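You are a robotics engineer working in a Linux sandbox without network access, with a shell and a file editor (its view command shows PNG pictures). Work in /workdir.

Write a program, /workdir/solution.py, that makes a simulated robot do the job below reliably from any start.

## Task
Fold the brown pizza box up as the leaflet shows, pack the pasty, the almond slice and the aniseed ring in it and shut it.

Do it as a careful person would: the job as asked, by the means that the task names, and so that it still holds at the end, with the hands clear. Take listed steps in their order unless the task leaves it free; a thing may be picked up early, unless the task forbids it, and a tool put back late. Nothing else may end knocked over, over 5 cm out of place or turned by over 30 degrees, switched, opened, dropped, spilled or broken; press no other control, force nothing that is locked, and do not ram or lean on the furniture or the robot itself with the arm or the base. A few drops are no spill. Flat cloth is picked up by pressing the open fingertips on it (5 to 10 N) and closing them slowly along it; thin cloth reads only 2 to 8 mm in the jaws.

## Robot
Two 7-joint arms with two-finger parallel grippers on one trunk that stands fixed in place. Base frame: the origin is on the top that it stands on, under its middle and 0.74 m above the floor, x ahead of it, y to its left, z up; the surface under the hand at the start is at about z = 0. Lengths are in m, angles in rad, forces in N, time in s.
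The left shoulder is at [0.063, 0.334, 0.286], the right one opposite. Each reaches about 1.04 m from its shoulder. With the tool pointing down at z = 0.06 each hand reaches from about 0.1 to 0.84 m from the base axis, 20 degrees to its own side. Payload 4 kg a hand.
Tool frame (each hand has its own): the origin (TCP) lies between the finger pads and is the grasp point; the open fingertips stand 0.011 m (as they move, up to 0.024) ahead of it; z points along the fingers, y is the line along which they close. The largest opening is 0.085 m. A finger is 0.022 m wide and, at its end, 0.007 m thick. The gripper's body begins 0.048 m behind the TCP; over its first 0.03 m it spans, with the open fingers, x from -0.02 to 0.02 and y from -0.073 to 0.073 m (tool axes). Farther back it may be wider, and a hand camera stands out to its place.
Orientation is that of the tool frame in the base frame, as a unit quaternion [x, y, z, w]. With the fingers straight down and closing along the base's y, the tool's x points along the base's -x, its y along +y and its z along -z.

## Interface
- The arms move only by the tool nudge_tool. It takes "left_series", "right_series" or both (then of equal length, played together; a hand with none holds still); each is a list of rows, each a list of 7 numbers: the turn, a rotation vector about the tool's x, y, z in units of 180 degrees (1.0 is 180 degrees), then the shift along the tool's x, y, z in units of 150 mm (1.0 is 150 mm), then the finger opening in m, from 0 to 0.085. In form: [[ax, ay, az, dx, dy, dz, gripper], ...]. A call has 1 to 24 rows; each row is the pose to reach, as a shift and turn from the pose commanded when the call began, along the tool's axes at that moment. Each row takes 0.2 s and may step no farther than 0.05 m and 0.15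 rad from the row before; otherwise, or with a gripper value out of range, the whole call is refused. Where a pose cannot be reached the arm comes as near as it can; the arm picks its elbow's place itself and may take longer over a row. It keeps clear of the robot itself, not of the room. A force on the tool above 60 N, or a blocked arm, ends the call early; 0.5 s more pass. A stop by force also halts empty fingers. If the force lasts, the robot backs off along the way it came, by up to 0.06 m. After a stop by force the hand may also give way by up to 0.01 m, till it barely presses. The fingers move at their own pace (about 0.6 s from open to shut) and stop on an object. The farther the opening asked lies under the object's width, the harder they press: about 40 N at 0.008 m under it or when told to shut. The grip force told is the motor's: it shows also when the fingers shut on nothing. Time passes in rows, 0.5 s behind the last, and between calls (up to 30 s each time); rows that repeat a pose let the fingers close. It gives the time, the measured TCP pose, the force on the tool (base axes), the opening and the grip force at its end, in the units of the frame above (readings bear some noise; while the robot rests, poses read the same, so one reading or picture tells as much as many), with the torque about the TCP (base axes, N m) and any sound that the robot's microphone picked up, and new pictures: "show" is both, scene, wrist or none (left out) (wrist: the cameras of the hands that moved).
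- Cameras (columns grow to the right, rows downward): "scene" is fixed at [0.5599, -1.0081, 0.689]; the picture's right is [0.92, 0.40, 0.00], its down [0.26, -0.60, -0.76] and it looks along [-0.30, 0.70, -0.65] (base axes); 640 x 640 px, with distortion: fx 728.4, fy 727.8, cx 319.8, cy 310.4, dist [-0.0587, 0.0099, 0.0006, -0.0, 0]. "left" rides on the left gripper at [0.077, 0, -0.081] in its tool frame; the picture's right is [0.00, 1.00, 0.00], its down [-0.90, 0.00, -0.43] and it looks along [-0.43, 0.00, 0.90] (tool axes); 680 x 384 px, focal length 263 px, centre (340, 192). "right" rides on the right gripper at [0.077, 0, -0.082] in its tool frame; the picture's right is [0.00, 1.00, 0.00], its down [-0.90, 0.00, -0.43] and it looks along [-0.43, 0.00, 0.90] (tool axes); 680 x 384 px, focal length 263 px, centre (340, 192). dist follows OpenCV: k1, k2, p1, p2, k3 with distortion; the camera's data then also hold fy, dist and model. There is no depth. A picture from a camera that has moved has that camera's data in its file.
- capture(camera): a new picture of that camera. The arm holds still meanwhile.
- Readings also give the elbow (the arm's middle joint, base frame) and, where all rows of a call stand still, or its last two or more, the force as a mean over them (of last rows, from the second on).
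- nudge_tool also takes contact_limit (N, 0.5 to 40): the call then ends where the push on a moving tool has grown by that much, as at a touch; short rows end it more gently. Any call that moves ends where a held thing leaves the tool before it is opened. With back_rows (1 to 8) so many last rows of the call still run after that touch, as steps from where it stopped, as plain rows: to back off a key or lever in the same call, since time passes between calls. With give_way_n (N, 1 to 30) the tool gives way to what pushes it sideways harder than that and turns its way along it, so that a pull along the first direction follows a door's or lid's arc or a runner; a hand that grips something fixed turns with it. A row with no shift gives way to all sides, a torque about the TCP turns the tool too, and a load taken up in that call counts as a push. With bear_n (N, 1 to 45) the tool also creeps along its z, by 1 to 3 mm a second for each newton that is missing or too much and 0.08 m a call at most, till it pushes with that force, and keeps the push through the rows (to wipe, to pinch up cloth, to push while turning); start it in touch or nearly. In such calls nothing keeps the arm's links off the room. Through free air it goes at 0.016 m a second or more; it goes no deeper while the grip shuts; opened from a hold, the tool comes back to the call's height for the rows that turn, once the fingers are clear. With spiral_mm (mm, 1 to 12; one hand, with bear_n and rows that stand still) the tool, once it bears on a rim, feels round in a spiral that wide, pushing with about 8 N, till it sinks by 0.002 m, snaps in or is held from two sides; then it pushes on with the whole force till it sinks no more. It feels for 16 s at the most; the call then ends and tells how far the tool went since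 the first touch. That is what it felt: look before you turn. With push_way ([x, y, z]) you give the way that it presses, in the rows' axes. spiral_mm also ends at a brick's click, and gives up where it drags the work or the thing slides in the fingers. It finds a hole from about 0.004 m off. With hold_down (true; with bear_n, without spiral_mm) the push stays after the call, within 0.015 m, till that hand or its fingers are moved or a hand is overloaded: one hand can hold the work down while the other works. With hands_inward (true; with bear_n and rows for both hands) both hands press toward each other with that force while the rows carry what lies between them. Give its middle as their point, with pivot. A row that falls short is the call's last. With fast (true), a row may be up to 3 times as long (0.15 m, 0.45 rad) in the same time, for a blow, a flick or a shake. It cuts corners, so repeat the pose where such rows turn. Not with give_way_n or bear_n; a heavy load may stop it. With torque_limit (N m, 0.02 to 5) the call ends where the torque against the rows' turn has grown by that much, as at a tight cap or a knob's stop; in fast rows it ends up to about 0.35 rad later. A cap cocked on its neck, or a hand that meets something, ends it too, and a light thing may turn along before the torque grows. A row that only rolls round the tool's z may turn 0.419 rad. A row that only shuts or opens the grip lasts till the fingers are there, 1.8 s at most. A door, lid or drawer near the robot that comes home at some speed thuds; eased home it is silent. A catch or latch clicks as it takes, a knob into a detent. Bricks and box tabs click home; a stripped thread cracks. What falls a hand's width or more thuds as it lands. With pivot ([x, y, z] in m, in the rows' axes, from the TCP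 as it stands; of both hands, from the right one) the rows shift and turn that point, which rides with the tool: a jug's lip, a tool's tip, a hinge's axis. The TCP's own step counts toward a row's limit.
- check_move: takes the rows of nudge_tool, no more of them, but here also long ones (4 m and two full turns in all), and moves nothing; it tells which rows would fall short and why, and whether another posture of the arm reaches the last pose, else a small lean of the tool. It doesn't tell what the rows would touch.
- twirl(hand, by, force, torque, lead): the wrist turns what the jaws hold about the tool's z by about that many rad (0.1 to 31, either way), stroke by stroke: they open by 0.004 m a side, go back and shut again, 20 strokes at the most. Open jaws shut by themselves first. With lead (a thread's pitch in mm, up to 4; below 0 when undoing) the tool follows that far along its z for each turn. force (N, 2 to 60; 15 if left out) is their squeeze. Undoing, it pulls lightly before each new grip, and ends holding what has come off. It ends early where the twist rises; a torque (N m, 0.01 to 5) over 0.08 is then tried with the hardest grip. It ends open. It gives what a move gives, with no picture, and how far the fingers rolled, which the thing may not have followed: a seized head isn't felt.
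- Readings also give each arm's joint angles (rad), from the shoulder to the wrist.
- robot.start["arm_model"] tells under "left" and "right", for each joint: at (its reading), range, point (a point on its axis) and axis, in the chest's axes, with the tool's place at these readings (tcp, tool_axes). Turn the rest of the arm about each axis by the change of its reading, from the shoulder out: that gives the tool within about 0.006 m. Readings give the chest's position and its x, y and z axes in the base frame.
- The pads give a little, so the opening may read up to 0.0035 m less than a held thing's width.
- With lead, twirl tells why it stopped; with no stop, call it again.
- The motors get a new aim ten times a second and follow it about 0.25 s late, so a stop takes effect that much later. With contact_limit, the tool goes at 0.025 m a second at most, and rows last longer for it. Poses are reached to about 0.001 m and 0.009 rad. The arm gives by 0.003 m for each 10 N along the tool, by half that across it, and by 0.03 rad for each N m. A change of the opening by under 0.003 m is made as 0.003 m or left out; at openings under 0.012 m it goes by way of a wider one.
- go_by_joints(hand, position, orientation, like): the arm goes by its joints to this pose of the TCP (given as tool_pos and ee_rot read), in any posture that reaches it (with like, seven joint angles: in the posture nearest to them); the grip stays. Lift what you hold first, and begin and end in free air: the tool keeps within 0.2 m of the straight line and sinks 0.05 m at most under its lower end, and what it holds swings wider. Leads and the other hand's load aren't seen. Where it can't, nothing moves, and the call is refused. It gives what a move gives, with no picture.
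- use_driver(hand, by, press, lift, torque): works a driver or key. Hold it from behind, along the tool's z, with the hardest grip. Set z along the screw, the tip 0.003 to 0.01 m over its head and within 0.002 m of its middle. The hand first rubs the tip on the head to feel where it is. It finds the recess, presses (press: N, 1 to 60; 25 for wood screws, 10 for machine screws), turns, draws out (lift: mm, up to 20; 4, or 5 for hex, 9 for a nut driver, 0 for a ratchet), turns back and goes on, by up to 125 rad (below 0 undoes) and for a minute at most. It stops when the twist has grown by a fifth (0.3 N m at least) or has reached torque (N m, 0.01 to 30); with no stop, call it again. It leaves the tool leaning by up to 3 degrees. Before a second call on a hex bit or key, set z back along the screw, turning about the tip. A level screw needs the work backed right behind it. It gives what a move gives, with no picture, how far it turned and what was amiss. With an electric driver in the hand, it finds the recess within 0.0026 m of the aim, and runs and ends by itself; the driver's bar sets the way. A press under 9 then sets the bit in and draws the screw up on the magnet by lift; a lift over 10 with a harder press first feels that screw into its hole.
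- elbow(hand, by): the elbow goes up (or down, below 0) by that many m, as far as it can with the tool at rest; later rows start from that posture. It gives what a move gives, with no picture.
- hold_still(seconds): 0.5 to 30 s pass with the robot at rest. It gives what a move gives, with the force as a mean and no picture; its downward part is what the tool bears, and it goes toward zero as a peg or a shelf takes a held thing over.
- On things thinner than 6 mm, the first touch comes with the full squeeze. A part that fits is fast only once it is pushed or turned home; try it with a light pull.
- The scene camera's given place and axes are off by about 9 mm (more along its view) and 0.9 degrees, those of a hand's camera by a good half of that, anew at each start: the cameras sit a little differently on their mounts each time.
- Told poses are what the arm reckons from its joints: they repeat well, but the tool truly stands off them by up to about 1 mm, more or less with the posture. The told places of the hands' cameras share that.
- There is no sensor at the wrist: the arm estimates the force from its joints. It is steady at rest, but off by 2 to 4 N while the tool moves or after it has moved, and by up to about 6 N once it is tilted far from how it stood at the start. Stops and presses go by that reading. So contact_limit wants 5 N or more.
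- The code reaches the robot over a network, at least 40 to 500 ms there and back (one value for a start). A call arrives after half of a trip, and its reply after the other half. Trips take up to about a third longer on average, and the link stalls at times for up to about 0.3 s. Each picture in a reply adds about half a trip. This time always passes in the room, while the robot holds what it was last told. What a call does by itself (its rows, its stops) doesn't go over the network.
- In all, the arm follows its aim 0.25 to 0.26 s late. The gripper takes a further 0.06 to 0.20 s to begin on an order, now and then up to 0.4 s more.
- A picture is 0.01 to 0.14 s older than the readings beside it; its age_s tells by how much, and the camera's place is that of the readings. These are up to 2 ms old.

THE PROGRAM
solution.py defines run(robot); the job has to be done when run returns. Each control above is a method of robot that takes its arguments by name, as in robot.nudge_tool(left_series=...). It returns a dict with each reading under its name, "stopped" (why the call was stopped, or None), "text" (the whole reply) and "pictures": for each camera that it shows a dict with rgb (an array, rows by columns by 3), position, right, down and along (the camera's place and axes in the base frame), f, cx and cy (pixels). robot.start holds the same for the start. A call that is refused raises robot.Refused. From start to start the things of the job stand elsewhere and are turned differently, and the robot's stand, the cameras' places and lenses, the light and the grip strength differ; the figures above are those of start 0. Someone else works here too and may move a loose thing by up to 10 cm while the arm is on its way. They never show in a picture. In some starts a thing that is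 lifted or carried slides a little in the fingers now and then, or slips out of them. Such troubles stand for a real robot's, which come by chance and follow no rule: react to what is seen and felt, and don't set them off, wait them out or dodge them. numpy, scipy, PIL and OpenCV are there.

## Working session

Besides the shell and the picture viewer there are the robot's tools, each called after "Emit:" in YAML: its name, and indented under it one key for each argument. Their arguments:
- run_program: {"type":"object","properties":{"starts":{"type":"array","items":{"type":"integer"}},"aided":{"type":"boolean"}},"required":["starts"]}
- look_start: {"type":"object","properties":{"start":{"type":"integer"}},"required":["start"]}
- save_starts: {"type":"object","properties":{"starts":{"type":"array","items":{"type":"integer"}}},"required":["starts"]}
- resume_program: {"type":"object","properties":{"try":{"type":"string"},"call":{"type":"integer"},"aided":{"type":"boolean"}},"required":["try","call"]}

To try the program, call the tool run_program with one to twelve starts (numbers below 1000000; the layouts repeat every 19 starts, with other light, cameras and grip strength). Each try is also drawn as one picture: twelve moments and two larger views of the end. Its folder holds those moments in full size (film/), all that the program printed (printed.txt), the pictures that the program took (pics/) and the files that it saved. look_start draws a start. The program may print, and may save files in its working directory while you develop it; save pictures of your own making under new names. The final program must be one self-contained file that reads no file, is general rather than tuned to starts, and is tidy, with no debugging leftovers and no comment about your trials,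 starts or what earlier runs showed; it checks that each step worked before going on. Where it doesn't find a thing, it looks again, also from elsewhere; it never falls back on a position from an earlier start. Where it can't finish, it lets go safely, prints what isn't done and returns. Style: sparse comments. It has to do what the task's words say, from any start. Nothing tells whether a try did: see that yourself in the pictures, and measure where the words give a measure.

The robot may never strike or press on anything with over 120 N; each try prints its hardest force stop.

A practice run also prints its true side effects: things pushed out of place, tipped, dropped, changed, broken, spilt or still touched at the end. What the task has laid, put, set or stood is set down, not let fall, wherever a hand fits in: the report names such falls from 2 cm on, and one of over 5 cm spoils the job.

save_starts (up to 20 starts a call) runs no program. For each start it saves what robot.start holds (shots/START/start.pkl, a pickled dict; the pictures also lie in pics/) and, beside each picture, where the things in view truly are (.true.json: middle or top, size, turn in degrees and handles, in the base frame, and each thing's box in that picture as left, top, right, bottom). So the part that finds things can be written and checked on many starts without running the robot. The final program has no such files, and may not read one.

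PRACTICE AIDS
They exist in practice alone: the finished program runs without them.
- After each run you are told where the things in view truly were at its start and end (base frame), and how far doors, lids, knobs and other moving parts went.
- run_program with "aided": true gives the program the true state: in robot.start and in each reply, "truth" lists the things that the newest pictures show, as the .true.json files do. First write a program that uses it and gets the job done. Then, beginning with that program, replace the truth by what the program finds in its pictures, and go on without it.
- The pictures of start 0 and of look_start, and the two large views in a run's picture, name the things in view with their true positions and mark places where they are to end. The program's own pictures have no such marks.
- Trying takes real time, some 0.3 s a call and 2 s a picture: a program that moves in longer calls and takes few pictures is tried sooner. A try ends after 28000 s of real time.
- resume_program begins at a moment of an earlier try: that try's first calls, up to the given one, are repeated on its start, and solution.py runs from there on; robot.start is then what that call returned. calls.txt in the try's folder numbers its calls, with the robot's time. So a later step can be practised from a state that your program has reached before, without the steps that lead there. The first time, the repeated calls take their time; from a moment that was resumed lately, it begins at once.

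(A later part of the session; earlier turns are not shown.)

```bash
cd /workdir && cat src/80_job.py
```

```text
# ---------------------------------------------------------------- the job

class Job:
    def __init__(self, robot):
        self.rig = Rig(robot)
        self.arms = self.rig.arms
        self.troubles = (Failed, robot.Refused)
        self.place, self.room = None, None
        self.folds = dict.fromkeys(list(PANELS)[1:], 0)
        self.packed, self.trails, self.tries = {}, {}, Counter()

    @property
    def frame(self):
        return on_table(self.place)

    @property
    def solids(self):
        return self.room.solids + [solid._replace(pose=self.frame @ solid.pose) for solid in box_solids(self.folds)]

    @property
    def landmarks(self):
        corners = box_corners(self.folds)
        return np.vstack([carried(self.frame, corners['floor']), carried(self.frame, corners['lid']),
                          solid_corners(leaflet_solid(self.room.leaflet))])

    def viewpoints(self, arm, target, height, solids):
        """Postures from which a hand's camera looks down on a point, the most upright first."""
        poses = []
        for tilt, aside, toward, side in itertools.product((15, 0), (0, 70, 140, 220), range(0, 360, 45),
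                                                           range(0, 360, 30)):
            axes = down(side, -tilt, side)
            camera = np.array([*target[:2] + aside * ray(toward), height])
            poses.append((aside - tilt, pose_of(camera - axes @ CAMERA, axes)))
        joints, spare = arm.posture(np.array([pose for _, pose in sorted(poses, key=lambda pair: pair[0])]))
        return joints[np.minimum(2 * spare, clearance(*arm.balls(joints, 85), solids)) > 30]

    def look_from(self, arm, target, height, solids, roll=None):
        postures = self.viewpoints(arm, target, height, solids)
        roll = arm.joints[6] if roll is None else roll
        for posture in postures[(abs(postures[:, 6] - roll) + np.linspace(0, 2, len(postures))).argsort()]:
            if rest_room(self.rig.other(arm), parts := [standing(arm, posture, 85)], solids).max() > 25:
                self.rig.bring(parts, solids)
                return self.rig.views(arm.name)
        raise Failed('there is no place to look from')

    def nearest(self, point):
        return min(self.arms, key=lambda arm: norm(arm.shoulder[:2] - point[:2]))

    def overview(self, arm):
        with contextlib.suppress(Failed):
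            return self.look_from(arm, self.frame @ (0, 70, 0, 1), 400, self.solids) + self.rig.views('scene')
        return self.rig.views()

    def survey(self):
        """Finds everything on the table, and from the flat blank how the cameras truly sit."""
        rig = self.rig
        middle = np.mean([arm.pose[:3, 3] for arm in self.arms], 0) * [0.6, 1, 0]
        for arm in self.arms:
            rig.nudge(arm, max(0, 310 - arm.pose[2, 3]) * Z)
        unknown = ROBOT_BODY + [TABLE_TOP._replace(pose=shifted(TABLE_TOP.pose, 265 * Z))]
        for height, roll in ((440, 1.3), (480, 0.8), (410, 1.8)):
            rig.mounts.update({camera: np.zeros(6) for camera in rig.mounts})
            views = rig.views('left', 'right')
            rig.bring([], unknown)
            views += rig.views()
            self.place = search_box(views, middle, (500, 650, 180), self.folds)
            for arm, sign in itertools.product(self.arms, (-1, 1)):
                views += self.look_from(arm, self.frame @ (0, 70, 0, 1), height, unknown, sign * roll)
            wrong, doubt, self.place = fit_blank(views, self.place)
            self.room = search_room(views, self.place)
            if self.room and doubt < 1 and wrong < 0.012:
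                for arm in self.arms[::-1]:
                    views += self.look_from(arm, self.frame @ (0, 30, 0, 1), 240, self.solids, 0)
                self.place, _, _ = fit_box(views, self.place, self.folds, {}, list(rig.mounts), (8, 4, 3))
                if misfit(views[-2:], self.place, self.folds) < 0.02:
                    return
        raise Failed('the flat box, the board or the leaflet is not in sight')

    def measure(self, views, changed=(), guesses=()):
        """Updates the box's place and folds; the changed groups of folds may stand anyhow."""
        guesses = guesses or [self.folds]
        springy = [names for names in SPRINGY if names not in changed]
        searches = [(0, changed), (160, [*changed, *(names for names in springy if guesses[0][names[-1]])])]
        near = self.nearest(self.place)
        for arm, last_resort in ((None, []), (near, []), (self.rig.other(near), [(400, [*changed, *springy])])):
            if arm:
                views = views + self.overview(arm)
            self.room.leaflet = track(self.room.leaflet, leaflet_probes(views[-3:], self.place, self.folds))
            for (reach, groups), guess in itertools.product(searches + last_resort, guesses):
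                place = search_box(views, self.place, (reach, reach, reach / 3.5), guess) if reach else self.place
                place, folds, doubt = match_box(views, place, guess, groups, self.room)
                if misfit(views, place, folds, self.room) < 0.018:
                    if doubt < 0.6:
                        self.place, self.folds = place, folds
                        return
                    if not arm:
                        break
        raise Failed('the box is not in sight')

    def confirm(self, arm):
        if misfit(self.rig.views(arm.name, 'scene'), self.place, self.folds, self.room) > 0.04:
            raise Failed('the box has moved')

    def slide(self, merit, suits):
        """Moves the box by its walls to a place that suits, if there is one."""
        way = plan_slide(merit, suits, self.place, self.folds, self.arms, self.room)
        while way is not None and len(way) > 1:
            part, count = plan_hold([self.place, *way[1:]], self.folds, self.arms, self.room)
            if not part:
                raise Failed('no hand can move the box')
            arm, (above, *along) = part.arm, part.ways[:count + 1]
            self.rig.bring([part], self.solids)
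            self.confirm(arm)
            self.rig.play({arm: along[:1]})
            self.rig.nudge(arm, gap=0)
            self.rig.play({arm: [grip._replace(pose=shifted(grip.pose, Z), gap=0) for grip in along]}, stride=12)
            self.place, way = way[count - 1], way[count - 1:]
            self.rig.nudge(arm, gap=above.gap)
            self.rig.nudge(arm, 60 * Z)
            self.measure(self.rig.views())

    def choose(self, groups):
        """The next step and the arms' parts in it; the box is moved where there is no room."""
        def first_step(place):
            for make, step in steps.items():
                if parts := plan_step(step, self.arms, on_table(place), self.room, least):
                    return make, parts
            return None

        def fresh(make):
            """The step, with less merit for the ways of doing it that have failed."""
            step = make(self.folds)
            return step._replace(**{kind: [
                move._replace(merit=max(4, move.merit - 6 * self.tries[make, kind, number]))
                for number, move in enumerate(getattr(step, kind))] for kind in ('moves', 'helps')})

        steps = {make: fresh(make) for make in groups[0]}
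        can_slide = max(self.folds[name + ' side'] for name in SIDES.values()) > 75
        for least, slide in itertools.product((13, 8, 3), (can_slide, False)):
            if found := first_step(self.place):
                return found
            if slide:
                self.slide(partial(room_ahead, groups, self.folds, self.arms, self.room, least + 2), first_step)
        raise Failed('there is no room to ' + steps[groups[0][0]].name)

    def attempt(self, make, parts):
        """Carries a step out and sees that it worked."""
        rig, planned = self.rig, self.landmarks
        self.tries.update((make, kind, part.number) for kind, part in zip(('moves', 'helps'), parts))
        rig.bring(parts, self.solids)
        self.measure(rig.views())
        if norm(self.landmarks - planned).max() > 25:
            raise Failed('the box or the leaflet has moved')
        step = make(self.folds)
        tracks = {part.arm: moves[part.number].ways for part, moves in zip(parts, (step.moves, step.helps))}
        if held := holds_still(parts[-1].ways):
            (worker, work), (holder, holding) = tracks.items()
            rig.play({holder: holding[:2]}, self.frame)
            self.confirm(worker)
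        guesses, self.folds = [*step.stages[::-1], self.folds], step.stages[-1]
        try:
            if held:
                rig.play({holder: holding[2:]}, self.frame)
                rig.feel_through(worker, work, self.frame)
                rig.play({holder: holding[::-1]}, self.frame)
            else:
                rig.play(tracks, self.frame)
        except self.troubles:
            rig.let_go()
            guesses.append(guesses.pop(0))
        self.measure(rig.views(), step.wanted, guesses)
        if not self.meets(step):
            views = self.overview(self.nearest(self.place))
            guesses.sort(key=lambda guess: round(misfit(views, self.place, guess, self.room), 2))
            self.measure(views, step.wanted, guesses)
        if not self.meets(step):
            raise Failed('could not ' + step.name)
        self.tries.clear()

    def meets(self, step):
        return self.rig.clicks >= step.clicks and all(low <= sum(self.folds[name] for name in names) <= high
                                                      for names, (low, high) in step.wanted.items())

    def persist(self, action, tries):
        """Repeats an action that fails, each time with the hands freed and a new look at the box."""
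        for _ in range(tries - 1):
            try:
                return action()
            except self.troubles:
                self.rig.let_go()
                self.measure(self.rig.views())
        return action()

    def fold(self, groups=FOLDING):
        def next_step():
            make, parts = self.choose(groups + SHUTTING)
            self.attempt(make, parts)
            return make

        while groups:
            done = self.persist(next_step, 12)
            groups = [group for group in ([make for make in groups[0] if make is not done], *groups[1:]) if group]

    def shut(self):
        def lower_and_press():
            if not self.meets(lower_lid(self.folds)):
                self.attempt(*self.choose(SHUTTING))
            self.attempt(*self.choose(SHUTTING[1:]))

        self.persist(lower_and_press, 5)

    def level(self, place):
        """The height of what a pastry lies on at a place."""
        if (abs(seen_from(self.room.board, place)[:2]) < (62, 134)).all():
            return 12
        return CARD if (abs(seen_from(self.place, place)[:2]) < 90).all() else 0

    def foods_near(self, target, foods):
        """Looks from above a point for some pastries."""
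        room, found = self.room, {}
        [view] = self.look_from(self.nearest(target), target, 290, self.solids)
        room.board = track(room.board, board_probes([view], self.place, self.folds))
        room.leaflet = track(room.leaflet, leaflet_probes([view], self.place, self.folds))
        for food in foods:
            place, score = search_food(view, food, target, 150, self.level(target), room)
            if self.level(place) != self.level(target):
                place, score = search_food(view, food, place, 40, self.level(place), room)
            if score > 1.22:
                found[food] = place
        return found

    def find_foods(self):
        """The pastries that are not packed; each is sought where it has last been, then beside that."""
        loose, trails = {}, [*reversed(self.trails.items()), *((food, [self.room.board]) for food in FOODS)]
        asides = [(0, 0, 0), (70, 70, 0), (-70, -70, 0), (70, -70, 0), (-70, 70, 0)]
        for aside, (sought, trail) in itertools.product(asides, trails):
            for target in trail:
                missing = [food for food in FOODS if food not in loose | self.packed]
                if sought not in missing:
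                    break
                for food, place in self.foods_near(target + aside, missing).items():
                    spot = seen_from(self.place, place)
                    if abs(carried(on_table(spot), food.outline(0))[:, :2] - (0, 4)).max() < 78:
                        self.packed[food] = spot
                    else:
                        loose[food] = place
        if len(loose | self.packed) < len(FOODS):
            raise Failed('a pastry is not in sight')
        return loose

    def carry(self, food, loose):
        """Lays a pastry into the box."""
        def planned(box):
            high = [solid._replace(pose=on_table(box) @ solid.pose)
                    for solid in box_solids(self.folds) if solid.pose[2, 3] > 45]
            return plan_carry(food, loose, level, self.packed, box, self.arms, self.room.solids[1:] + high)

        def nearness(boxes):
            return -norm((on_table(boxes) @ (0, -150, 0, 1))[:, :2] - place[:2]) / 10

        rig, place, level = self.rig, loose[food], self.level(loose[food])
        if not planned(self.place):
            self.slide(nearness, planned)
        if not (part := planned(self.place)):
            raise Failed(f'there is no room to carry the {food.name}')
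        arm, (above, close, *lower), (*over, lay, away) = part.arm, part.ways[:6], part.ways[6:]
        rig.bring([part], self.solids)
        rig.play({arm: [close]})
        seen, score = search_food(*rig.views(arm.name), food, place, 40, level, self.room)
        if score < 0.75 or norm(seen[:2] - place[:2]) > 9:
            raise Failed(f'the {food.name} has moved')
        rig.play({arm: lower}, stride=1.2, contact_limit=6)
        rig.grip_gently(arm, lay.gap)
        try:
            for ways in (over[:1], over[1:], [lay]):
                rig.play({arm: [way._replace(gap=arm.gap) for way in ways]}, stride=18, carrying=True)
        finally:
            self.trails[food] = [arm.pose[:3, 3], *(way.at for way in over[::3])]
        rig.nudge(arm, gap=arm.gap + 12)
        rig.play({arm: [away._replace(gap=arm.gap)]})

    def pack(self):
        """Packs the pastries in their order, save where one lies in another's way."""
        def pack_one():
            if loose := self.find_foods():
                self.carry(max((food for food in FOODS if food in loose),
                               key=lambda food: bool(grips_on(food, loose))), loose)
            return loose

        for _ in range(9):
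            if not self.persist(pack_one, 6):
                return
        raise Failed('the pastries do not stay in the box')

    def leave(self):
        with contextlib.suppress(*self.troubles):
            self.rig.let_go()
            if self.room:
                self.rig.bring([], self.solids)


def run(robot):
    job = Job(robot)
    tasks = [('find the things', job.survey), ('fold the box', job.fold),
             ('pack the pastries', job.pack), ('shut the box', job.shut)]
    try:
        while tasks:
            tasks[0][1]()
            tasks.pop(0)
    except Exception as trouble:
        print(f'Stopped: {trouble}. Not done: {", ".join(name for name, _ in tasks)}.')
    job.leave()
```

```bash
cd /workdir && cat src/70_rig.py; cat src/30_box.py
```

```text
# ---------------------------------------------------------------- the robot

TABLE_TOP = Solid(pose_of(-500 * Z, np.eye(3)), (3000, 3000, 500))


class Rig:
    """Moves the arms and takes the pictures."""

    def __init__(self, robot):
        self.robot = robot
        self.arms = [Arm(name, robot.start) for name in ('left', 'right')]
        self.mounts = {camera: np.zeros(6) for camera in ('left', 'right', 'scene')}
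        self.clicks = 0

    def other(self, arm):
        return self.arms[arm is self.arms[0]]

    def views(self, *cameras):
        places = {arm.name: {'position': (arm.pose @ [*CAMERA, 1])[:3] / 1000} for arm in self.arms}
        solids = ROBOT_BODY + [solid for arm in self.arms for solid in arm.solids]
        return [View(camera, self.robot.capture(camera=camera)['pictures'][camera] | places.get(camera, {}),
                     self.mounts, solids) for camera in cameras or self.mounts]

    def note(self, reply):
        self.clicks += sum(line.count('click') for line in re.findall('heard:.*', reply['text']))
        for arm in self.arms:
            arm.read(reply)
            if reply['stopped'] or arm.name + ' hand out of reach' in reply['text']:
                arm.aim = arm.pose
        return reply

    def play(self, tracks, frame=np.eye(4), stride=30, carrying=False, **options):
        """Takes one or both arms through waypoints, which are given in a frame."""
        now = {arm: (arm.aim, arm.gap) for arm in self.arms}
        rows = []
        for ways in zip(*tracks.values()):
            legs = {}
            for arm, way in zip(tracks, ways):
                way = moved(way, frame)
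                start, end = now[arm][0], arm.loaded(way.pose, way.force, way.at)
                twist = Rotation.from_matrix(start[:3, :3].T @ end[:3, :3]).as_rotvec()
                legs[arm] = start, (end - start)[:3, 3], twist, way.gap
            count = 1 + int(max(max(norm(shift) / stride, norm(twist) / 0.12) for _, shift, twist, _ in legs.values()))
            for part in np.arange(1, count + 1) / count:
                for arm, (start, shift, twist, gap) in legs.items():
                    axes = start[:3, :3] @ Rotation.from_rotvec(part * twist).as_matrix()
                    now = now | {arm: (pose_of(start[:3, 3] + part * shift, axes), gap)}
                rows.append(now)
            rows += [now] * round(5 * ways[0].pause)
        while rows:
            batch, rows = rows[:24], rows[24:]
            reply = self.send(batch, [arm for arm in self.arms if arm in tracks or arm.aim is not now[arm][0]], options)
            if 'held thing left' in (reply['stopped'] or ''):
                if carrying:
                    raise Failed('a pastry slipped from the fingers')
                rows = batch[int(re.search(r'row (\d+)', reply['stopped'])[1]) - 1:] + rows
            elif reply['stopped'] or 'out of reach' in reply['text']:
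                raise Failed(reply['stopped'] or re.search('.*out of reach.*', reply['text'])[0])

    def feel_through(self, arm, ways, frame):
        while ways:
            count = next((i + 1 for i, way in enumerate(ways) if way.check), len(ways))
            self.play({arm: ways[:count]}, frame)
            way, ways = moved(ways[count - 1], frame), ways[count:]
            if way.check == 'grip':
                opening = np.inf
                while arm.opening < opening - 0.5:
                    opening = arm.opening
                    self.play({arm: [way]})
                if arm.opening > 5 * CARD:
                    raise Failed('the card has jammed')
            elif way.check == 'free':
                if norm(arm.force) > 14:
                    raise Failed('the card has jammed')
            elif way.check:
                along = way.force / norm(way.force)
                farther = ((arm.pose @ np.linalg.inv(way.pose) @ [*way.at, 1])[:3] - way.at) @ along
                frame = shifted(frame, np.clip(farther if way.check == 'touch' else -farther, -5, 5) * along)

    def send(self, rows, arms, options):
        series = {}
        for arm in arms:
            changes = np.linalg.inv(arm.aim) @ [row[arm][0] for row in rows]
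            series[arm.name + '_series'] = np.c_[
                Rotation.from_matrix(changes[:, :3, :3]).as_rotvec() / np.pi, changes[:, :3, 3] / 150,
                [np.clip(row[arm][1], 0, 85) / 1000 for row in rows]].tolist()
        reply = self.robot.nudge_tool(**series, **options)
        for arm in arms:
            arm.aim, arm.gap = rows[-1][arm]
        return self.note(reply)

    def nudge(self, arm, by=(0, 0, 0), gap=None, **options):
        way = Way(shifted(arm.aim, by), arm.gap if gap is None else gap)
        self.play({arm: [way]}, **options)

    def let_go(self):
        """Takes the load off both hands, frees the fingers and lifts them."""
        self.play({arm: [Way(arm.pose, arm.gap)] for arm in self.arms})
        for arm in sorted(self.arms, key=lambda arm: -arm.pose[2, 3]):
            if arm.opening > 1.5 and arm.squeeze > 1:
                self.nudge(arm, gap=min(85, arm.opening + 12))
            if arm.pose[2, 3] < 100:
                self.nudge(arm, (100 - arm.pose[2, 3]) * Z)

    def grip_gently(self, arm, width):
        """Shuts the fingers bit by bit, each time from a wider gap, till they just hold."""
        for gap in np.arange(width + 0.3, width - 8, -0.35):
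            self.play({arm: [Way(arm.aim, gap + 5, pause=0.6), Way(arm.aim, gap, pause=0.8)]})
            if arm.squeeze > 2.7:
                return
        raise Failed('there is nothing between the fingers')

    def swing(self, arm, joints):
        pose = arm.links(joints)[2]
        reply = self.robot.go_by_joints(
            hand=arm.name, position=(pose[:3, 3] / 1000).tolist(), like=(joints * arm.signs).tolist(),
            orientation=Rotation.from_matrix(pose[:3, :3]).as_quat().tolist())
        arm.aim = pose
        if self.note(reply)['stopped']:
            raise Failed(reply['stopped'])

    def travel(self, part, solids):
        """Takes an arm to the start of its part if a way is free, and tells whether it did."""
        arm, other, gap = part.arm, self.other(part.arm), part.ways[0].gap
        if gap < arm.gap:
            self.nudge(arm, gap=gap)
        if arm.opening > arm.gap + 2 and arm.squeeze > 2:
            self.nudge(arm, gap=85)
            self.nudge(arm, 50 * Z)
        route = plan_route(arm, part.joints[0], arm.gap, solids + [TABLE_TOP], other.balls(other.joints, other.gap))
        if route is None:
            return False
        try:
            for target in route:
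                if abs(arm.links(target)[2] - arm.aim).max() > 0.02 or abs(target - arm.joints).max() > 0.25:
                    self.swing(arm, target)
        except self.robot.Refused:
            return False
        if gap != arm.gap:
            self.nudge(arm, gap=gap)
        return True

    def bring(self, parts, solids):
        """Takes arms to the starts of their parts; one that has none waits out of the way."""
        busy = {part.arm: part for part in parts}
        goals = {arm: plan_rest(arm, parts, solids) for arm in self.arms if arm not in busy} | busy
        waiting = list(goals)
        for attempt in range(5):
            waiting = [arm for arm in waiting if not self.travel(goals[arm], solids)]
            if not waiting:
                return
            if attempt:
                stuck, other = waiting = [waiting[0], self.other(waiting[0])]
                passage = goals[stuck]._replace(joints=np.linspace(stuck.joints, goals[stuck].joints[0], 9))
                self.travel(plan_rest(other, [passage], solids), solids)
        raise Failed('the arms find no free way')


# ---------------------------------------------------------------- the things

CARD = 2.8
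HALF_WIDTH, HALF_DEPTH, WALL, RIM, LID, FLAP = 86.5, 91.5, 38.2, 6.8, 173.0, 29.0
Panel = namedtuple('Panel', 'parent hinge outward outline')


def cut_panels():
    """The flat blank: each panel's parent, a point of its crease, its way out and its outline."""
    def mirrored(*half):
        return np.array([*half, *((-x, y) for x, y in half[::-1])], float)

    panels = {
        'floor': Panel(None, None, None, mirrored((86.5, -91.5), (86.5, 91.5))),
        'front wall': Panel('floor', -91.5 * Y, -Y, mirrored((86.5, -129.7), (86.5, -91.5))),
        'rim': Panel('front wall', -129.7 * Y, -Y, mirrored((83, -136.5), (83, -129.7))),
        'inner wall': Panel('rim', -136.5 * Y, -Y, mirrored((81, -171.5), (83, -136.5))),
        'back wall': Panel('floor', 91.5 * Y, Y, mirrored((86.5, 91.5), (86.5, 129.7))),
        'lid': Panel('back wall', 129.7 * Y, Y, mirrored((82, 129.7), (82, 302.7))),
        'flap': Panel('lid', 302.7 * Y, Y, mirrored((77, 302.7), (65, 331.5)))}
    for s, side in ((1, 'right'), (-1, 'left')):
        def outline(*points):
            return (np.array(points, float) * [s, 1])[::s]

        panels[side + ' side'] = Panel('floor', s * 86.5 * X, s * X, outline(
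            (86.5, -88.2), (123.5, -88.2), (123.5, 88.2), (86.5, 88.2)))
        panels[side + ' front ear'] = Panel(side + ' side', -88.2 * Y, -Y, outline(
            (89, -136), (112, -136), (122, -118), (122, -88.2), (89, -88.2)))
        panels[side + ' back ear'] = Panel(side + ' side', 88.2 * Y, Y, outline(
            (89, 88.2), (122, 88.2), (122, 113), (112, 133), (89, 133)))
        panels[side + ' wing'] = Panel('lid', s * 82 * X, s * X, outline(
            (82, 134.5), (94, 141), (103, 152), (111, 168), (111, 284), (82, 296)))
        panels[side + ' tab'] = Panel('inner wall', -171.5 * Y, -Y, outline(
            (32, -174.3), (63, -174.3), (64.5, -171.5), (30.5, -171.5)))
    return panels


PANELS = cut_panels()


def panel_poses(folds):
    poses = {'floor': np.eye(4)}
    for name, panel in list(PANELS.items())[1:]:
        axes = turn(np.cross(panel.outward, Z), folds.get(name, 0))
        hinge = panel.hinge + CARD / 2 * Z
        poses[name] = poses[panel.parent] @ pose_of(hinge - axes @ hinge, axes)
    return poses


def prism(outline, height):
    return np.array([(x, y, z) for z in (0, height) for x, y in outline])


def box_corners(folds):
    """The corners of each panel in the box's frame."""
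    return {name: carried(pose, prism(PANELS[name].outline, CARD))
            for name, pose in panel_poses(folds).items()}


def box_solids(folds):
    solids = []
    for name, pose in panel_poses(folds).items():
        corners = prism(PANELS[name].outline, CARD)
        low, high = corners.min(0), corners.max(0)
        solids.append(Solid(pose @ pose_of((low + high) / 2, np.eye(3)), (high - low) / 2))
    return solids


def box_edges(folds):
    """Points along the edges of all panels."""
    points = []
    for corners in box_corners(folds).values():
        ring = corners[len(corners) // 2:]
        for a, b in zip(ring, np.roll(ring, 1, 0)):
            points += list(np.linspace(a, b, int(norm(b - a) / 25) + 1, endpoint=False))
    return np.array(points)


def solid_corners(solid, margin=8):
    ways = np.array([way for way in itertools.product((-1, 0, 1), repeat=3) if any(way)])
    corners = np.unique(ways[abs(ways).all(1)] * solid.half, axis=0)
    return carried(solid.pose, np.vstack(corners[:, None] + (solid.radius + margin) * ways / norm(ways)[:, None]))


def board_solid(place):
    """The board with what lies on it."""
    return Solid(shifted(on_table(place), 17 * Z), (57.5, 130, 17))


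def leaflet_solid(place):
    """The leaning leaflet and the space behind it."""
    face = on_table(place) @ pose_of((0, -96, 0), turn(X, -27))
    return Solid(face @ pose_of((0, 100, 148), np.eye(3)), (210, 100, 150))


def rectangle(x, y, z, spacing):
    """Points round a rectangle with these half lengths."""
    ring = np.array([(x, y, z), (-x, y, z), (-x, -y, z), (x, -y, z)], float)
    return np.vstack([np.linspace(a, b, int(norm(b - a) / spacing) + 1, endpoint=False)
                      for a, b in zip(ring, np.roll(ring, 1, 0))])


def pasty_outline(margin):
    arc = ray(np.linspace(10, 170, 15)).T * (42 + margin, 37 + margin) - (0, 18.5)
    return np.c_[np.vstack([arc, np.linspace((-38, -18.5 - margin), (38, -18.5 - margin), 11)]), np.full(26, 7)]


def slice_outline(margin):
    return rectangle(35 + margin, 19 + margin, 22, 9)


def ring_outline(margin):
    return np.c_[(26 + margin) * ray(np.arange(0, 360, 15)).T, np.full(24, 11)]


def crust(warmth, light):
    return np.interp(warmth, [0.24, 0.31], [0, 1]) * np.interp(warmth * light, [18, 40], [0, 1])


def icing(warmth, light):
    return np.interp(abs(warmth - 0.02), [0.07, 0.14], [1, 0]) * np.interp(light, [80, 140], [0, 1])


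class Food(namedtuple('Food', 'name outline colour turns slot')):
    """A pastry, with the turns at which it can be gripped and its own spot in the box."""

    def width(self, angle):
        return np.ptp(self.outline(0)[:, :2] @ ray(angle + 90))


FOODS = [Food('pasty', pasty_outline, crust, (0, 180), (0, 42)),
         Food('almond slice', slice_outline, icing, (0, 90, 180, 270), (-35, -33)),
         Food('aniseed ring', ring_outline, crust, range(0, 360, 45), (39, -29))]
```

```bash
cd /workdir && sed -n '/^def carry_food/,/^def [a-z_]*(/p' src/40_moves.py; sed -n '/^def grips_on/,$p' src/50_plan.py; sed -n '1,60p' src/40_moves.py; cat src/10_base.py
```

```text
def carry_food(start, via, end, twist, lean, level, width, gap):
    """Down to a pastry, easing any close neighbour aside, and low over the wall; in the base frame."""
    def hand(at, height, gap=width, pause=0):
        return touch((*at[:2], height + 11 * sin(abs(lean))), down(at[2]) @ turn(Y, lean), gap, pause=pause)

    via, end = np.r_[via[:2], start[2] + 0.7 * twist], np.r_[end[:2], start[2] + twist]
    clear, spread = max(gap, width + 12), hand(start, level + 15, min(85, width + 30), 0.4)
    return [hand(start, 75, gap), hand(start, level + 28, gap), hand(start, level + 15, gap),
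            spread, spread._replace(gap=clear), hand(start, level + 3)._replace(gap=clear),
            *(hand(at, 51) for at in [*np.linspace(start, via, 9), *np.linspace(via, end, 4)[1:]]),
            hand(end, CARD + 4), hand(end, 75)]


def grip_wall(at, axes):
def grips_on(food, loose):
    """The roomiest turns and openings with which the fingertips fit round a pastry."""
    others = {other: place for other, place in loose.items() if other != food}
    for extra in (28, 20, 14, 10, 7):
        gaps = {angle: food.width(angle) + extra for angle in food.turns}
        if grips := [(angle, gap) for angle, gap in gaps.items() if gap <= 85 and extra / 3 < room_beside(
                carried(on_table(loose[food] + (0, 0, angle)), finger_prints(gap, 7)), others)]:
            return grips
    return []


def plan_carry(food, loose, level, packed, box, arms, solids):
    """An arm's way down to a pastry, low over the box's wall and down to a free spot, or None."""
    def in_box(spot):
        return np.r_[(on_table(box) @ [*spot[:2], 0, 1])[:2], box[2] + spot[2]]

    moves = []
    for angle, gap in grips_on(food, loose):
        start, end = loose[food] + (0, 0, angle), in_box(free_slot(food, angle, packed))
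        vias = [in_box((*via, 0)) for via in ((0, -60), (170, -40), (-170, -40), (0, -190), (240, 60), (-240, 60))]
        twists = [wrap(end[2] - start[2] + flip) for flip in (0, 180)]
        for lean, via, twist in itertools.product((0, 12, -12, 24, -24), vias, twists):
            length = norm(via[:2] - start[:2]) + norm(end[:2] - via[:2])
            moves.append(Move(carry_food(start, via, end, twist, lean, level, food.width(angle), gap),
                              EASY - abs(lean) / 2 - abs(twist) / 60 - length / 150))
    if not moves:
        return None
    spare, load = [], clearance(np.array([[[way.at] for way in move.ways] for move in moves]),
                                norm(food.outline(0)).max(), solids)
    for arm in arms:
        joints, left = arm.posture(np.array([[way.pose for way in move.ways] for move in moves]))
        left = np.min([left, load, clearance(*arm.balls(joints, food.width(0)), solids)], 0).min(1)
        spare.append(np.minimum(left, [max(4, move.merit) for move in moves]))
    for i, m in sorted(np.argwhere(np.array(spare) > 2).tolist(), key=lambda at: -spare[at[0]][at[1]]):
        part, _, left = trace(arms[i], moves[m].ways, np.eye(4), solids)
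        if left.min() > 2:
            return part
    return None


def standing(arm, joints, gap):
    return Part(arm, [Way(arm.links(joints)[2], gap)], joints[None])


def rest_room(arm, parts, solids):
    """The room that an arm has at each of its rests while the other plays its parts."""
    balls = arm.balls(arm.rests, 85)
    return np.min([np.minimum(3 * clearance(*balls, solids), 50),
                   *(apart(balls, part.arm.balls(joints, 85)) for part in parts for joints in part.joints)], 0)


def plan_rest(arm, parts, solids):
    """Where an arm can wait, out of the way of what the other does."""
    free = rest_room(arm, [standing(part.arm, part.arm.joints, 85) for part in parts], solids) > 15
    return standing(arm, arm.rests[(rest_room(arm, parts, solids) + free).argmax()], arm.gap)


def plan_route(arm, goal, gap, solids, other):
    """Joint targets that take an arm to a posture through free air, or None."""
    def room_at(joints):
        balls = arm.balls(joints, gap)
        return np.stack([clearance(*balls, solids), apart(balls, other)], -1)

    if room_at(goal)[1] < -4:
        return None
    ends = np.array([arm.joints, goal])
    lifted = np.vstack([arm.posture(shifted(arm.links(ends)[2], rise * Z), ends)[0] for rise in (60, 140, 260)])
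    mixed = ends[0] + CHANCE.random((120, 7)) * (ends[1] - ends[0]) + CHANCE.normal(
        [0, -0.25, 0, 0, 0, 0, 0], [0.3, 0.25, 0, 0.35, 0.1, 0.4, 0.1], (120, 7))
    nodes = np.vstack([lifted, arm.rests, mixed])
    nodes = np.vstack([ends, nodes[np.minimum(joint_room(nodes), room_at(nodes).min(1)) > 15]])
    needed = np.minimum(room_at(nodes) - 2, 15)
    spans = abs(nodes[:, None] - nodes).max(-1) + 0.5
    while len(way := way_to(1, sparse.csgraph.dijkstra(spans, False, 0, True)[1])) > 1:
        for a, b in zip(way, way[1:]):
            if (room_at(np.linspace(nodes[a], nodes[b], int(25 * spans[a, b]))) < needed[[a, b]].min(0)).any():
                spans[a, b] = spans[b, a] = 0
                break
        else:
            return nodes[way[1:]]
    return None


# ---------------------------------------------------------------- moves, in the box's frame

Way = namedtuple('Way', 'pose gap force at pause check', defaults=[np.zeros(3), np.zeros(3), 0, None])
Move = namedtuple('Move', 'ways merit')
EASY = 24


def touch(at, axes, gap=0, spot=(0, 0), force=(0, 0, 0), pause=0):
    """A waypoint: a spot of the fingertips is at a point and pushes there with a force."""
    at = np.array(at, float)
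    pose = pose_of(at - axes @ [*spot, tip_length(gap)], axes)
    return Way(pose, gap, np.array(force, float), at, pause)


def felt(way):
    """The waypoints that follow are shifted to where this touch truly is."""
    return way._replace(check='touch')


def enforced(way):
    """The waypoints that follow make up for what the hand falls short here."""
    return way._replace(check='place')


def squeezed(way):
    """The fingers shut here for as long as the card gives, and have to press it flat."""
    return way._replace(check='grip', gap=0)


def unhindered(way):
    """The move has failed if anything holds the hand back here."""
    return way._replace(check='free')


def moved(way, frame):
    return way._replace(pose=frame @ way.pose, force=frame[:3, :3] @ way.force,
                        at=carried(frame, way.at[None])[0])


def corner(axes, toward, thickness=7):
    """The spot of the shut fingers that stands out farthest in a direction."""
    return np.sign(np.round(toward @ axes[:, :2], 3)) * [11, thickness]


def pad(axes, side, distance):
    """The lowest spot of a fingertip at a distance from the hand's middle."""
    return corner(axes, -Z)[0], np.sign(side @ axes[:, 1]) * distance


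def hold(at, axes, force):
    spot, clear = corner(axes, -Z), 9 + 0.4 * max(0, at[1] - 110)
    return ([touch((*at, z), axes, 0, spot) for z in (max(75, clear + 25), clear, 9)]
            + [touch((*at, 2.5), axes, 0, spot, part * force) for part in (0, 0.3, 0.65, 1)])


def holds(middle, spread, force):
    return [Move(hold(middle + spread * ray(toward), down(toward + roll, tilt, toward), force), EASY)
            for toward in range(0, 360, 30) for tilt in (20, 38) for roll in (180, 0, 90, -90)]


"""Folds the pizza box, packs the three pastries into it and shuts it.

Lengths are in mm, angles in degrees (joints in rad), forces in N; poses are 4 x 4 matrices.
The box's frame lies on the table under the middle of its floor, with y toward the lid.
"""
import contextlib
import itertools
import re
from collections import Counter, namedtuple
from functools import cache, partial

import cv2
import numpy as np
from scipy import ndimage, optimize, sparse, spatial, special
from scipy.spatial.transform import Rotation

X, Y, Z = np.eye(3)


class Failed(Exception):
    """A step could not be carried out."""


# ---------------------------------------------------------------- geometry

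def cos(angle):
    return np.cos(np.radians(angle))


def sin(angle):
    return np.sin(np.radians(angle))


def ray(angle):
    return np.array([cos(angle), sin(angle)])


def norm(vectors):
    return np.linalg.norm(vectors, axis=-1)


def wrap(angle, half=180):
    return (angle + half) % (2 * half) - half


def turn(axis, angle):
    cross = np.cross(np.eye(3), axis)
    angle = np.asarray(angle)[..., None, None]
    return np.eye(3) + sin(angle) * cross + (1 - cos(angle)) * (cross @ cross)


def pose_of(position, axes):
    pose = np.zeros(np.broadcast_shapes(np.shape(position)[:-1], axes.shape[:-2]) + (4, 4))
    pose[..., :3, :3], pose[..., :3, 3], pose[..., 3, 3] = axes, position, 1
    return pose


def on_table(place):
    """The pose of a place (x, y, yaw)."""
    place = np.asarray(place, float)
    return pose_of(place * [1, 1, 0], turn(Z, place[..., 2]))


def seen_from(origin, place):
    """A place in the frame of another."""
    return (place - origin) @ turn(Z, origin[2])


def carried(pose, points):
    return points @ np.swapaxes(pose[..., :3, :3], -1, -2) + pose[..., None, :3, 3]


def shifted(pose, by):
    return pose_of(pose[..., :3, 3] + by, pose[..., :3, :3])


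def down(camera_side, tilt=0, toward=0):
    """Tool axes with the fingers down, the wrist tilted toward a heading."""
    upright = turn(Z, camera_side) @ np.diag([1.0, -1.0, -1.0])
    return turn([-sin(toward), cos(toward), 0], tilt) @ upright


def tip_length(gap):
    """How far the fingertips stand ahead of the TCP."""
    return np.sqrt(57.5 ** 2 - (gap / 2 - 5.5) ** 2) - 33
```

```bash
cd /workdir && sed -n '/^def finger_prints/,/^def grips_on/p' src/50_plan.py; grep -n "^def \|^class " src/50_plan.py src/60_see.py; sed -n '/^def search_food/,/^def [a-z_]*(/p' src/60_see.py; sed -n '/^def lower_lid/,$p' src/45_steps.py; sed -n '/^def lead_wing/,/^def press/p' src/40_moves.py; cat dev/fd.py dev/probes.py
```

```text
def finger_prints(gap, thickness):
    """Points round the two fingers."""
    return np.vstack([rectangle(11, thickness / 2, 9, 5) + side * (gap + thickness) / 2 * Y for side in (-1, 1)])


def room_beside(points, foods):
    """How far the nearest of some points is from the pastries at their places."""
    least = np.full(points.shape[:-2], np.inf)
    for food, place in foods.items():
        edges = spatial.ConvexHull(carried(on_table(place), food.outline(0))[:, :2]).equations
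        least = np.minimum(least, (points[..., :2] @ edges[:, :2].T + edges[:, 2]).max(-1).min(-1))
    return least


def free_slot(food, angle, packed):
    """Where in the box the hand has room to lay a pastry down, as near to its own spot as can be."""
    spots = grid_around((0, 4, 0), (60, 60, 90), (3, 3, 90)).reshape(-1, 3)
    points = carried(on_table(spots), np.vstack([
        *(food.outline(0) @ turn(Z, angle + flip) for flip in (0, 180)), finger_prints(food.width(angle) + 8, 12)]))
    spare = np.minimum(room_beside(points, packed), 79 - abs(points[..., :2] - (0, 4)).max((1, 2)))
    crosswise = np.where(spots[:, 2], food.width(angle + 90) + 5, food.width(angle))
    return spots[(40 * np.minimum(spare, 3) - norm(spots[:, :2] - food.slot) - crosswise).argmax()]


def grips_on(food, loose):
src/50_plan.py:8:class Room:
src/50_plan.py:36:def key_ways(ways):
src/50_plan.py:45:def move_room(arm, move, frames, room):
src/50_plan.py:61:def holds_still(ways):
src/50_plan.py:65:def hands_apart(step):
src/50_plan.py:86:def step_room(step, arms, frames, room):
src/50_plan.py:101:def trace(arm, ways, frame, solids):
src/50_plan.py:110:def plan_step(step, arms, frame, room, least):
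src/50_plan.py:137:def slides_from(place, folds, room):
src/50_plan.py:157:def way_to(end, before):
src/50_plan.py:164:def plan_hold(places, folds, arms, room):
src/50_plan.py:187:def plan_slide(merit, suits, place, folds, arms, room):
src/50_plan.py:203:def room_ahead(groups, folds, arms, room, least, places):
src/50_plan.py:223:def finger_prints(gap, thickness):
src/50_plan.py:228:def room_beside(points, foods):
src/50_plan.py:237:def free_slot(food, angle, packed):
src/50_plan.py:247:def grips_on(food, loose):
src/50_plan.py:258:def plan_carry(food, loose, level, packed, box, arms, solids):
src/50_plan.py:287:def standing(arm, joints, gap):
src/50_plan.py:291:def rest_room(arm, parts, solids):
src/50_plan.py:298:def plan_rest(arm, parts, solids):
src/50_plan.py:304:def plan_route(arm, goal, gap, solids, other):
src/60_see.py:7:class View:
src/60_see.py:70:def sample(image, pixels, order=0):
src/60_see.py:74:def grid_around(place, reach, steps):
src/60_see.py:80:def collect(places, probes):
src/60_see.py:85:def search(near, reach, probes, count=18):
src/60_see.py:102:def track(place, probes):
src/60_see.py:108:def box_cover(view, place, folds):
src/60_see.py:112:def search_box(views, near, reach, folds):
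src/60_see.py:122:def board_probes(views, place, folds):
src/60_see.py:132:def leaflet_probes(views, place, folds):
src/60_see.py:142:def search_food(view, food, near, reach, level, room):
src/60_see.py:153:def search_room(views, place):
src/60_see.py:168:def outline_marks(view, place, folds, reach):
src/60_see.py:200:def fit_box(views, place, folds, doubts, cameras=(), reaches=(12, 6, 3)):
src/60_see.py:235:def fit_blank(views, near):
src/60_see.py:248:def scan_folds(views, place, folds, groups, room):
src/60_see.py:262:def misfit(views, place, folds, room=None):
src/60_see.py:274:def match_box(views, place, guess, groups, room):
def search_food(view, food, near, reach, level, room):
    """Where a pastry lies at a level near a point, be it in the light or in shade, and its score."""
    def found(light):
        image = (food.colour(warmth, light) - 0.5) * view.over_table(room, -25)
        return search((*near[:2], 0), (reach, reach, 180), [
            (view, sign * image, food.outline(-sign * margin) + level * Z) for sign in (1, -1) for margin in (2, 7)])

    warmth = cv2.GaussianBlur(view.warmth, (0, 0), 0.8)
    return max(found(view.light), found(1.35 * view.light), key=lambda result: result[1])


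def search_room(views, place):
def lower_lid(folds):
    moves, helps = ([Move(carry_lid(side, folds['back wall'], folds['lid'], folds[name + ' wing'],
                                    camera_side, tilt), EASY - abs(tilt + 15) / 8)
                     for tilt in (-15, 0, -30, 15, -45, 28, -60) for camera_side in (0, 180)]
                    for side, name in SIDES.items())
    stages = [folds | {'back wall': 60, 'lid': 40},
              folds | {'back wall': 82, 'lid': 69, 'right wing': 87, 'left wing': 87}]
    return Step('lead the wings into the box', moves, helps, stages,
                {HINGED_LID: (132, 190)} | dict.fromkeys(WINGS, (70, 120)))


def shut_lid(folds):
    leans = [(0, 0)] + [(tilt, toward) for tilt in (18, 35) for toward in range(0, 181, 45)]
    moves = [Move(press_lid(down(roll, tilt, toward)), EASY - tilt / 10)
             for tilt, toward in leans for roll in (0, 90, 180, -90)]
    return Step('press the lid shut', moves, [], [folds | {'back wall': 90, 'lid': 91}],
                {HINGED_LID: (176, 190)})


# The steps within a list may be taken in any order.
FOLDING = [[partial(fold_side, side) for side in SIDES],
           [partial(fold_ear, side, end) for end in (1, -1) for side in SIDES],
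           [lift_front], [fold_front], [lock_front], [loosen_lid], [fold_back_wall], [lay_lid_back],
           [partial(fold_wing, side) for side in SIDES] + [fold_flap], [fold_back_wall]]
SHUTTING = [[lower_lid], [shut_lid]]


import sys,pickle,numpy as np
np.set_printoptions(precision=1,suppress=True,linewidth=220)
log,snaps=pickle.load(open(f'/workdir/runs/{sys.argv[1]}/log.pkl','rb'))
for l in log:
    if int(sys.argv[2])<=l['n']<=int(sys.argv[3]) and l['call']!='capture':
        t=[v for k,v in l['truth'].items() if k.startswith(sys.argv[4])]
        print(l['n'],np.array(l['right_tool_pos'])*1e3,l['right_ft_force'],l['right_finger_gap'],l['right_finger_force'],t and (t[0]['centre'],t[0]['yaw']),(l['stopped'] or '')[8:50])
import pickle,glob,sys,numpy as np
for run in sorted(sum((glob.glob('/workdir/runs/'+g) for g in sys.argv[2:]),[])):
    log,_=pickle.load(open(run+'/log.pkl','rb')); out=''
    for l in log:
        for h in('left','right'):
            s=l['kw'].get(h+'_series')
            if s and len(s) in(6,7,8,9) and abs(s[0][6]-s[-1][6]-.005)<1e-6 and np.abs(np.array(s)[:,:6]).max()<1e-6 and (s[-1][6]>.043)==(sys.argv[1]=='ring'):
                out+=f" {l[h+'_finger_gap']*1e3:.1f}/{l[h+'_finger_force']:.1f}"+'!'*bool(l['stopped'])
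    print(run[-11:],out[:230])
```

```bash
cd /workdir && ls runs/065_start93/ ; cat runs/065_start93/printed.txt | tail; cat runs/065_start93/*.txt | grep -i -n "broken" | head; timeout 100 python dev/probes.py ring '065_*' '061_*' '057_*' 2>&1 | cut -c1-260 | tail -50
```

```text
calls.txt
film
film.png
log.pkl
pics
printed.txt
solution.py
trace.txt
057_start10 
057_start17 
057_start22 
057_start24 
057_start25 
057_start28 
057_start29 
057_start30 
057_start31 
057_start32 
057_start35 
057_start36 
061_start38  53.2/1.6 52.8/1.9 52.4/2.7 52.4/3.1
061_start39  52.9/1.1! 52.9/2.1 52.9/2.4 52.4/3.8
061_start40  52.1/0.0 52.1/0.1 52.1/0.0 51.2/0.2 51.2/0.1 50.8/1.2 51.2/0.4 50.8/1.3 50.4/1.9 50.4/1.7 50.4/2.0 50.0/3.6
061_start41  52.7/0.8 52.5/2.3 52.5/1.6 52.5/2.6 52.5/2.5 52.1/4.5
061_start42  53.2/1.7 52.8/2.9
061_start45  52.9/1.4 52.5/2.5 52.2/0.0! 51.4/1.2 51.4/1.0 51.1/1.7 51.1/2.6 50.7/3.2
061_start46  53.3/0.9 52.7/1.7 52.7/1.7 52.1/0.1! 52.4/3.3
061_start49  52.8/2.4 52.8/2.3 52.5/3.1
061_start52  52.8/0.9 52.4/2.8 54.0/4.0 53.2/0.9 52.8/1.6 52.4/2.7 52.0/2.9
061_start53 
061_start54  52.4/0.1 52.4/0.2 51.7/0.7 51.7/0.8 51.7/0.0 50.7/1.3 51.3/1.2 50.7/1.5 50.3/2.1 50.0/2.8
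061_start56  52.6/0.0 52.6/0.1 51.5/0.8 51.5/0.5 51.1/1.6 51.1/0.1! 50.4/1.0 50.8/0.2 50.0/1.8 50.0/2.5 49.7/3.5
065_start62  52.9/2.2 52.9/2.6 52.4/2.9
065_start63  53.2/1.5 52.8/1.7 52.8/2.0 52.8/2.0 52.4/3.5
065_start66  52.8/2.5 52.8/2.4 52.8/2.4 52.8/3.0
065_start67  52.8/1.1 52.5/2.3 52.5/0.0! 52.0/1.7 52.0/2.6 51.5/3.4
065_start69  52.8/2.3 52.8/0.1! 51.9/0.8 52.5/0.9 53.1/0.0! 51.3/1.6 50.7/2.3 50.4/3.1
065_start70  52.4/0.1 52.4/0.0 51.7/0.6 51.7/0.7 51.2/1.1 51.2/0.2 51.2/1.2 50.8/1.6 50.8/2.3 50.4/2.7 50.4/2.9 53.6/3.6 54.0/4.3 52.4/0.0 52.4/0.1 51.2/0.1 51.2/0.0 51.2/0.0 50.4/0.1 50.4/0.1 50.4/0.1 49.1/0.1 49.1/0.1 49.1/0.1 48.4/0.3 48.4
065_start72  52.3/0.1 52.3/0.0 52.3/0.0 51.1/0.1 51.1/0.0 50.9/1.1 51.1/0.9 49.7/4.1
065_start73  53.2/2.2 52.8/3.0
065_start74 
065_start91  52.8/0.9 52.4/1.5 52.0/0.4! 52.0/0.5 51.6/1.6 51.6/2.1 51.6/2.4 51.2/2.3 51.2/3.4
065_start92  53.2/1.9 52.8/1.9 52.8/2.9
065_start93  52.8/1.1 52.3/2.3 52.1/0.0! 51.1/0.6 51.1/0.0 51.1/0.0 50.9/1.3 50.4/1.8 51.6/0.0! 49.2/0.4 49.7/0.7 49.2/2.1 48.7/2.5 48.5/2.8
```

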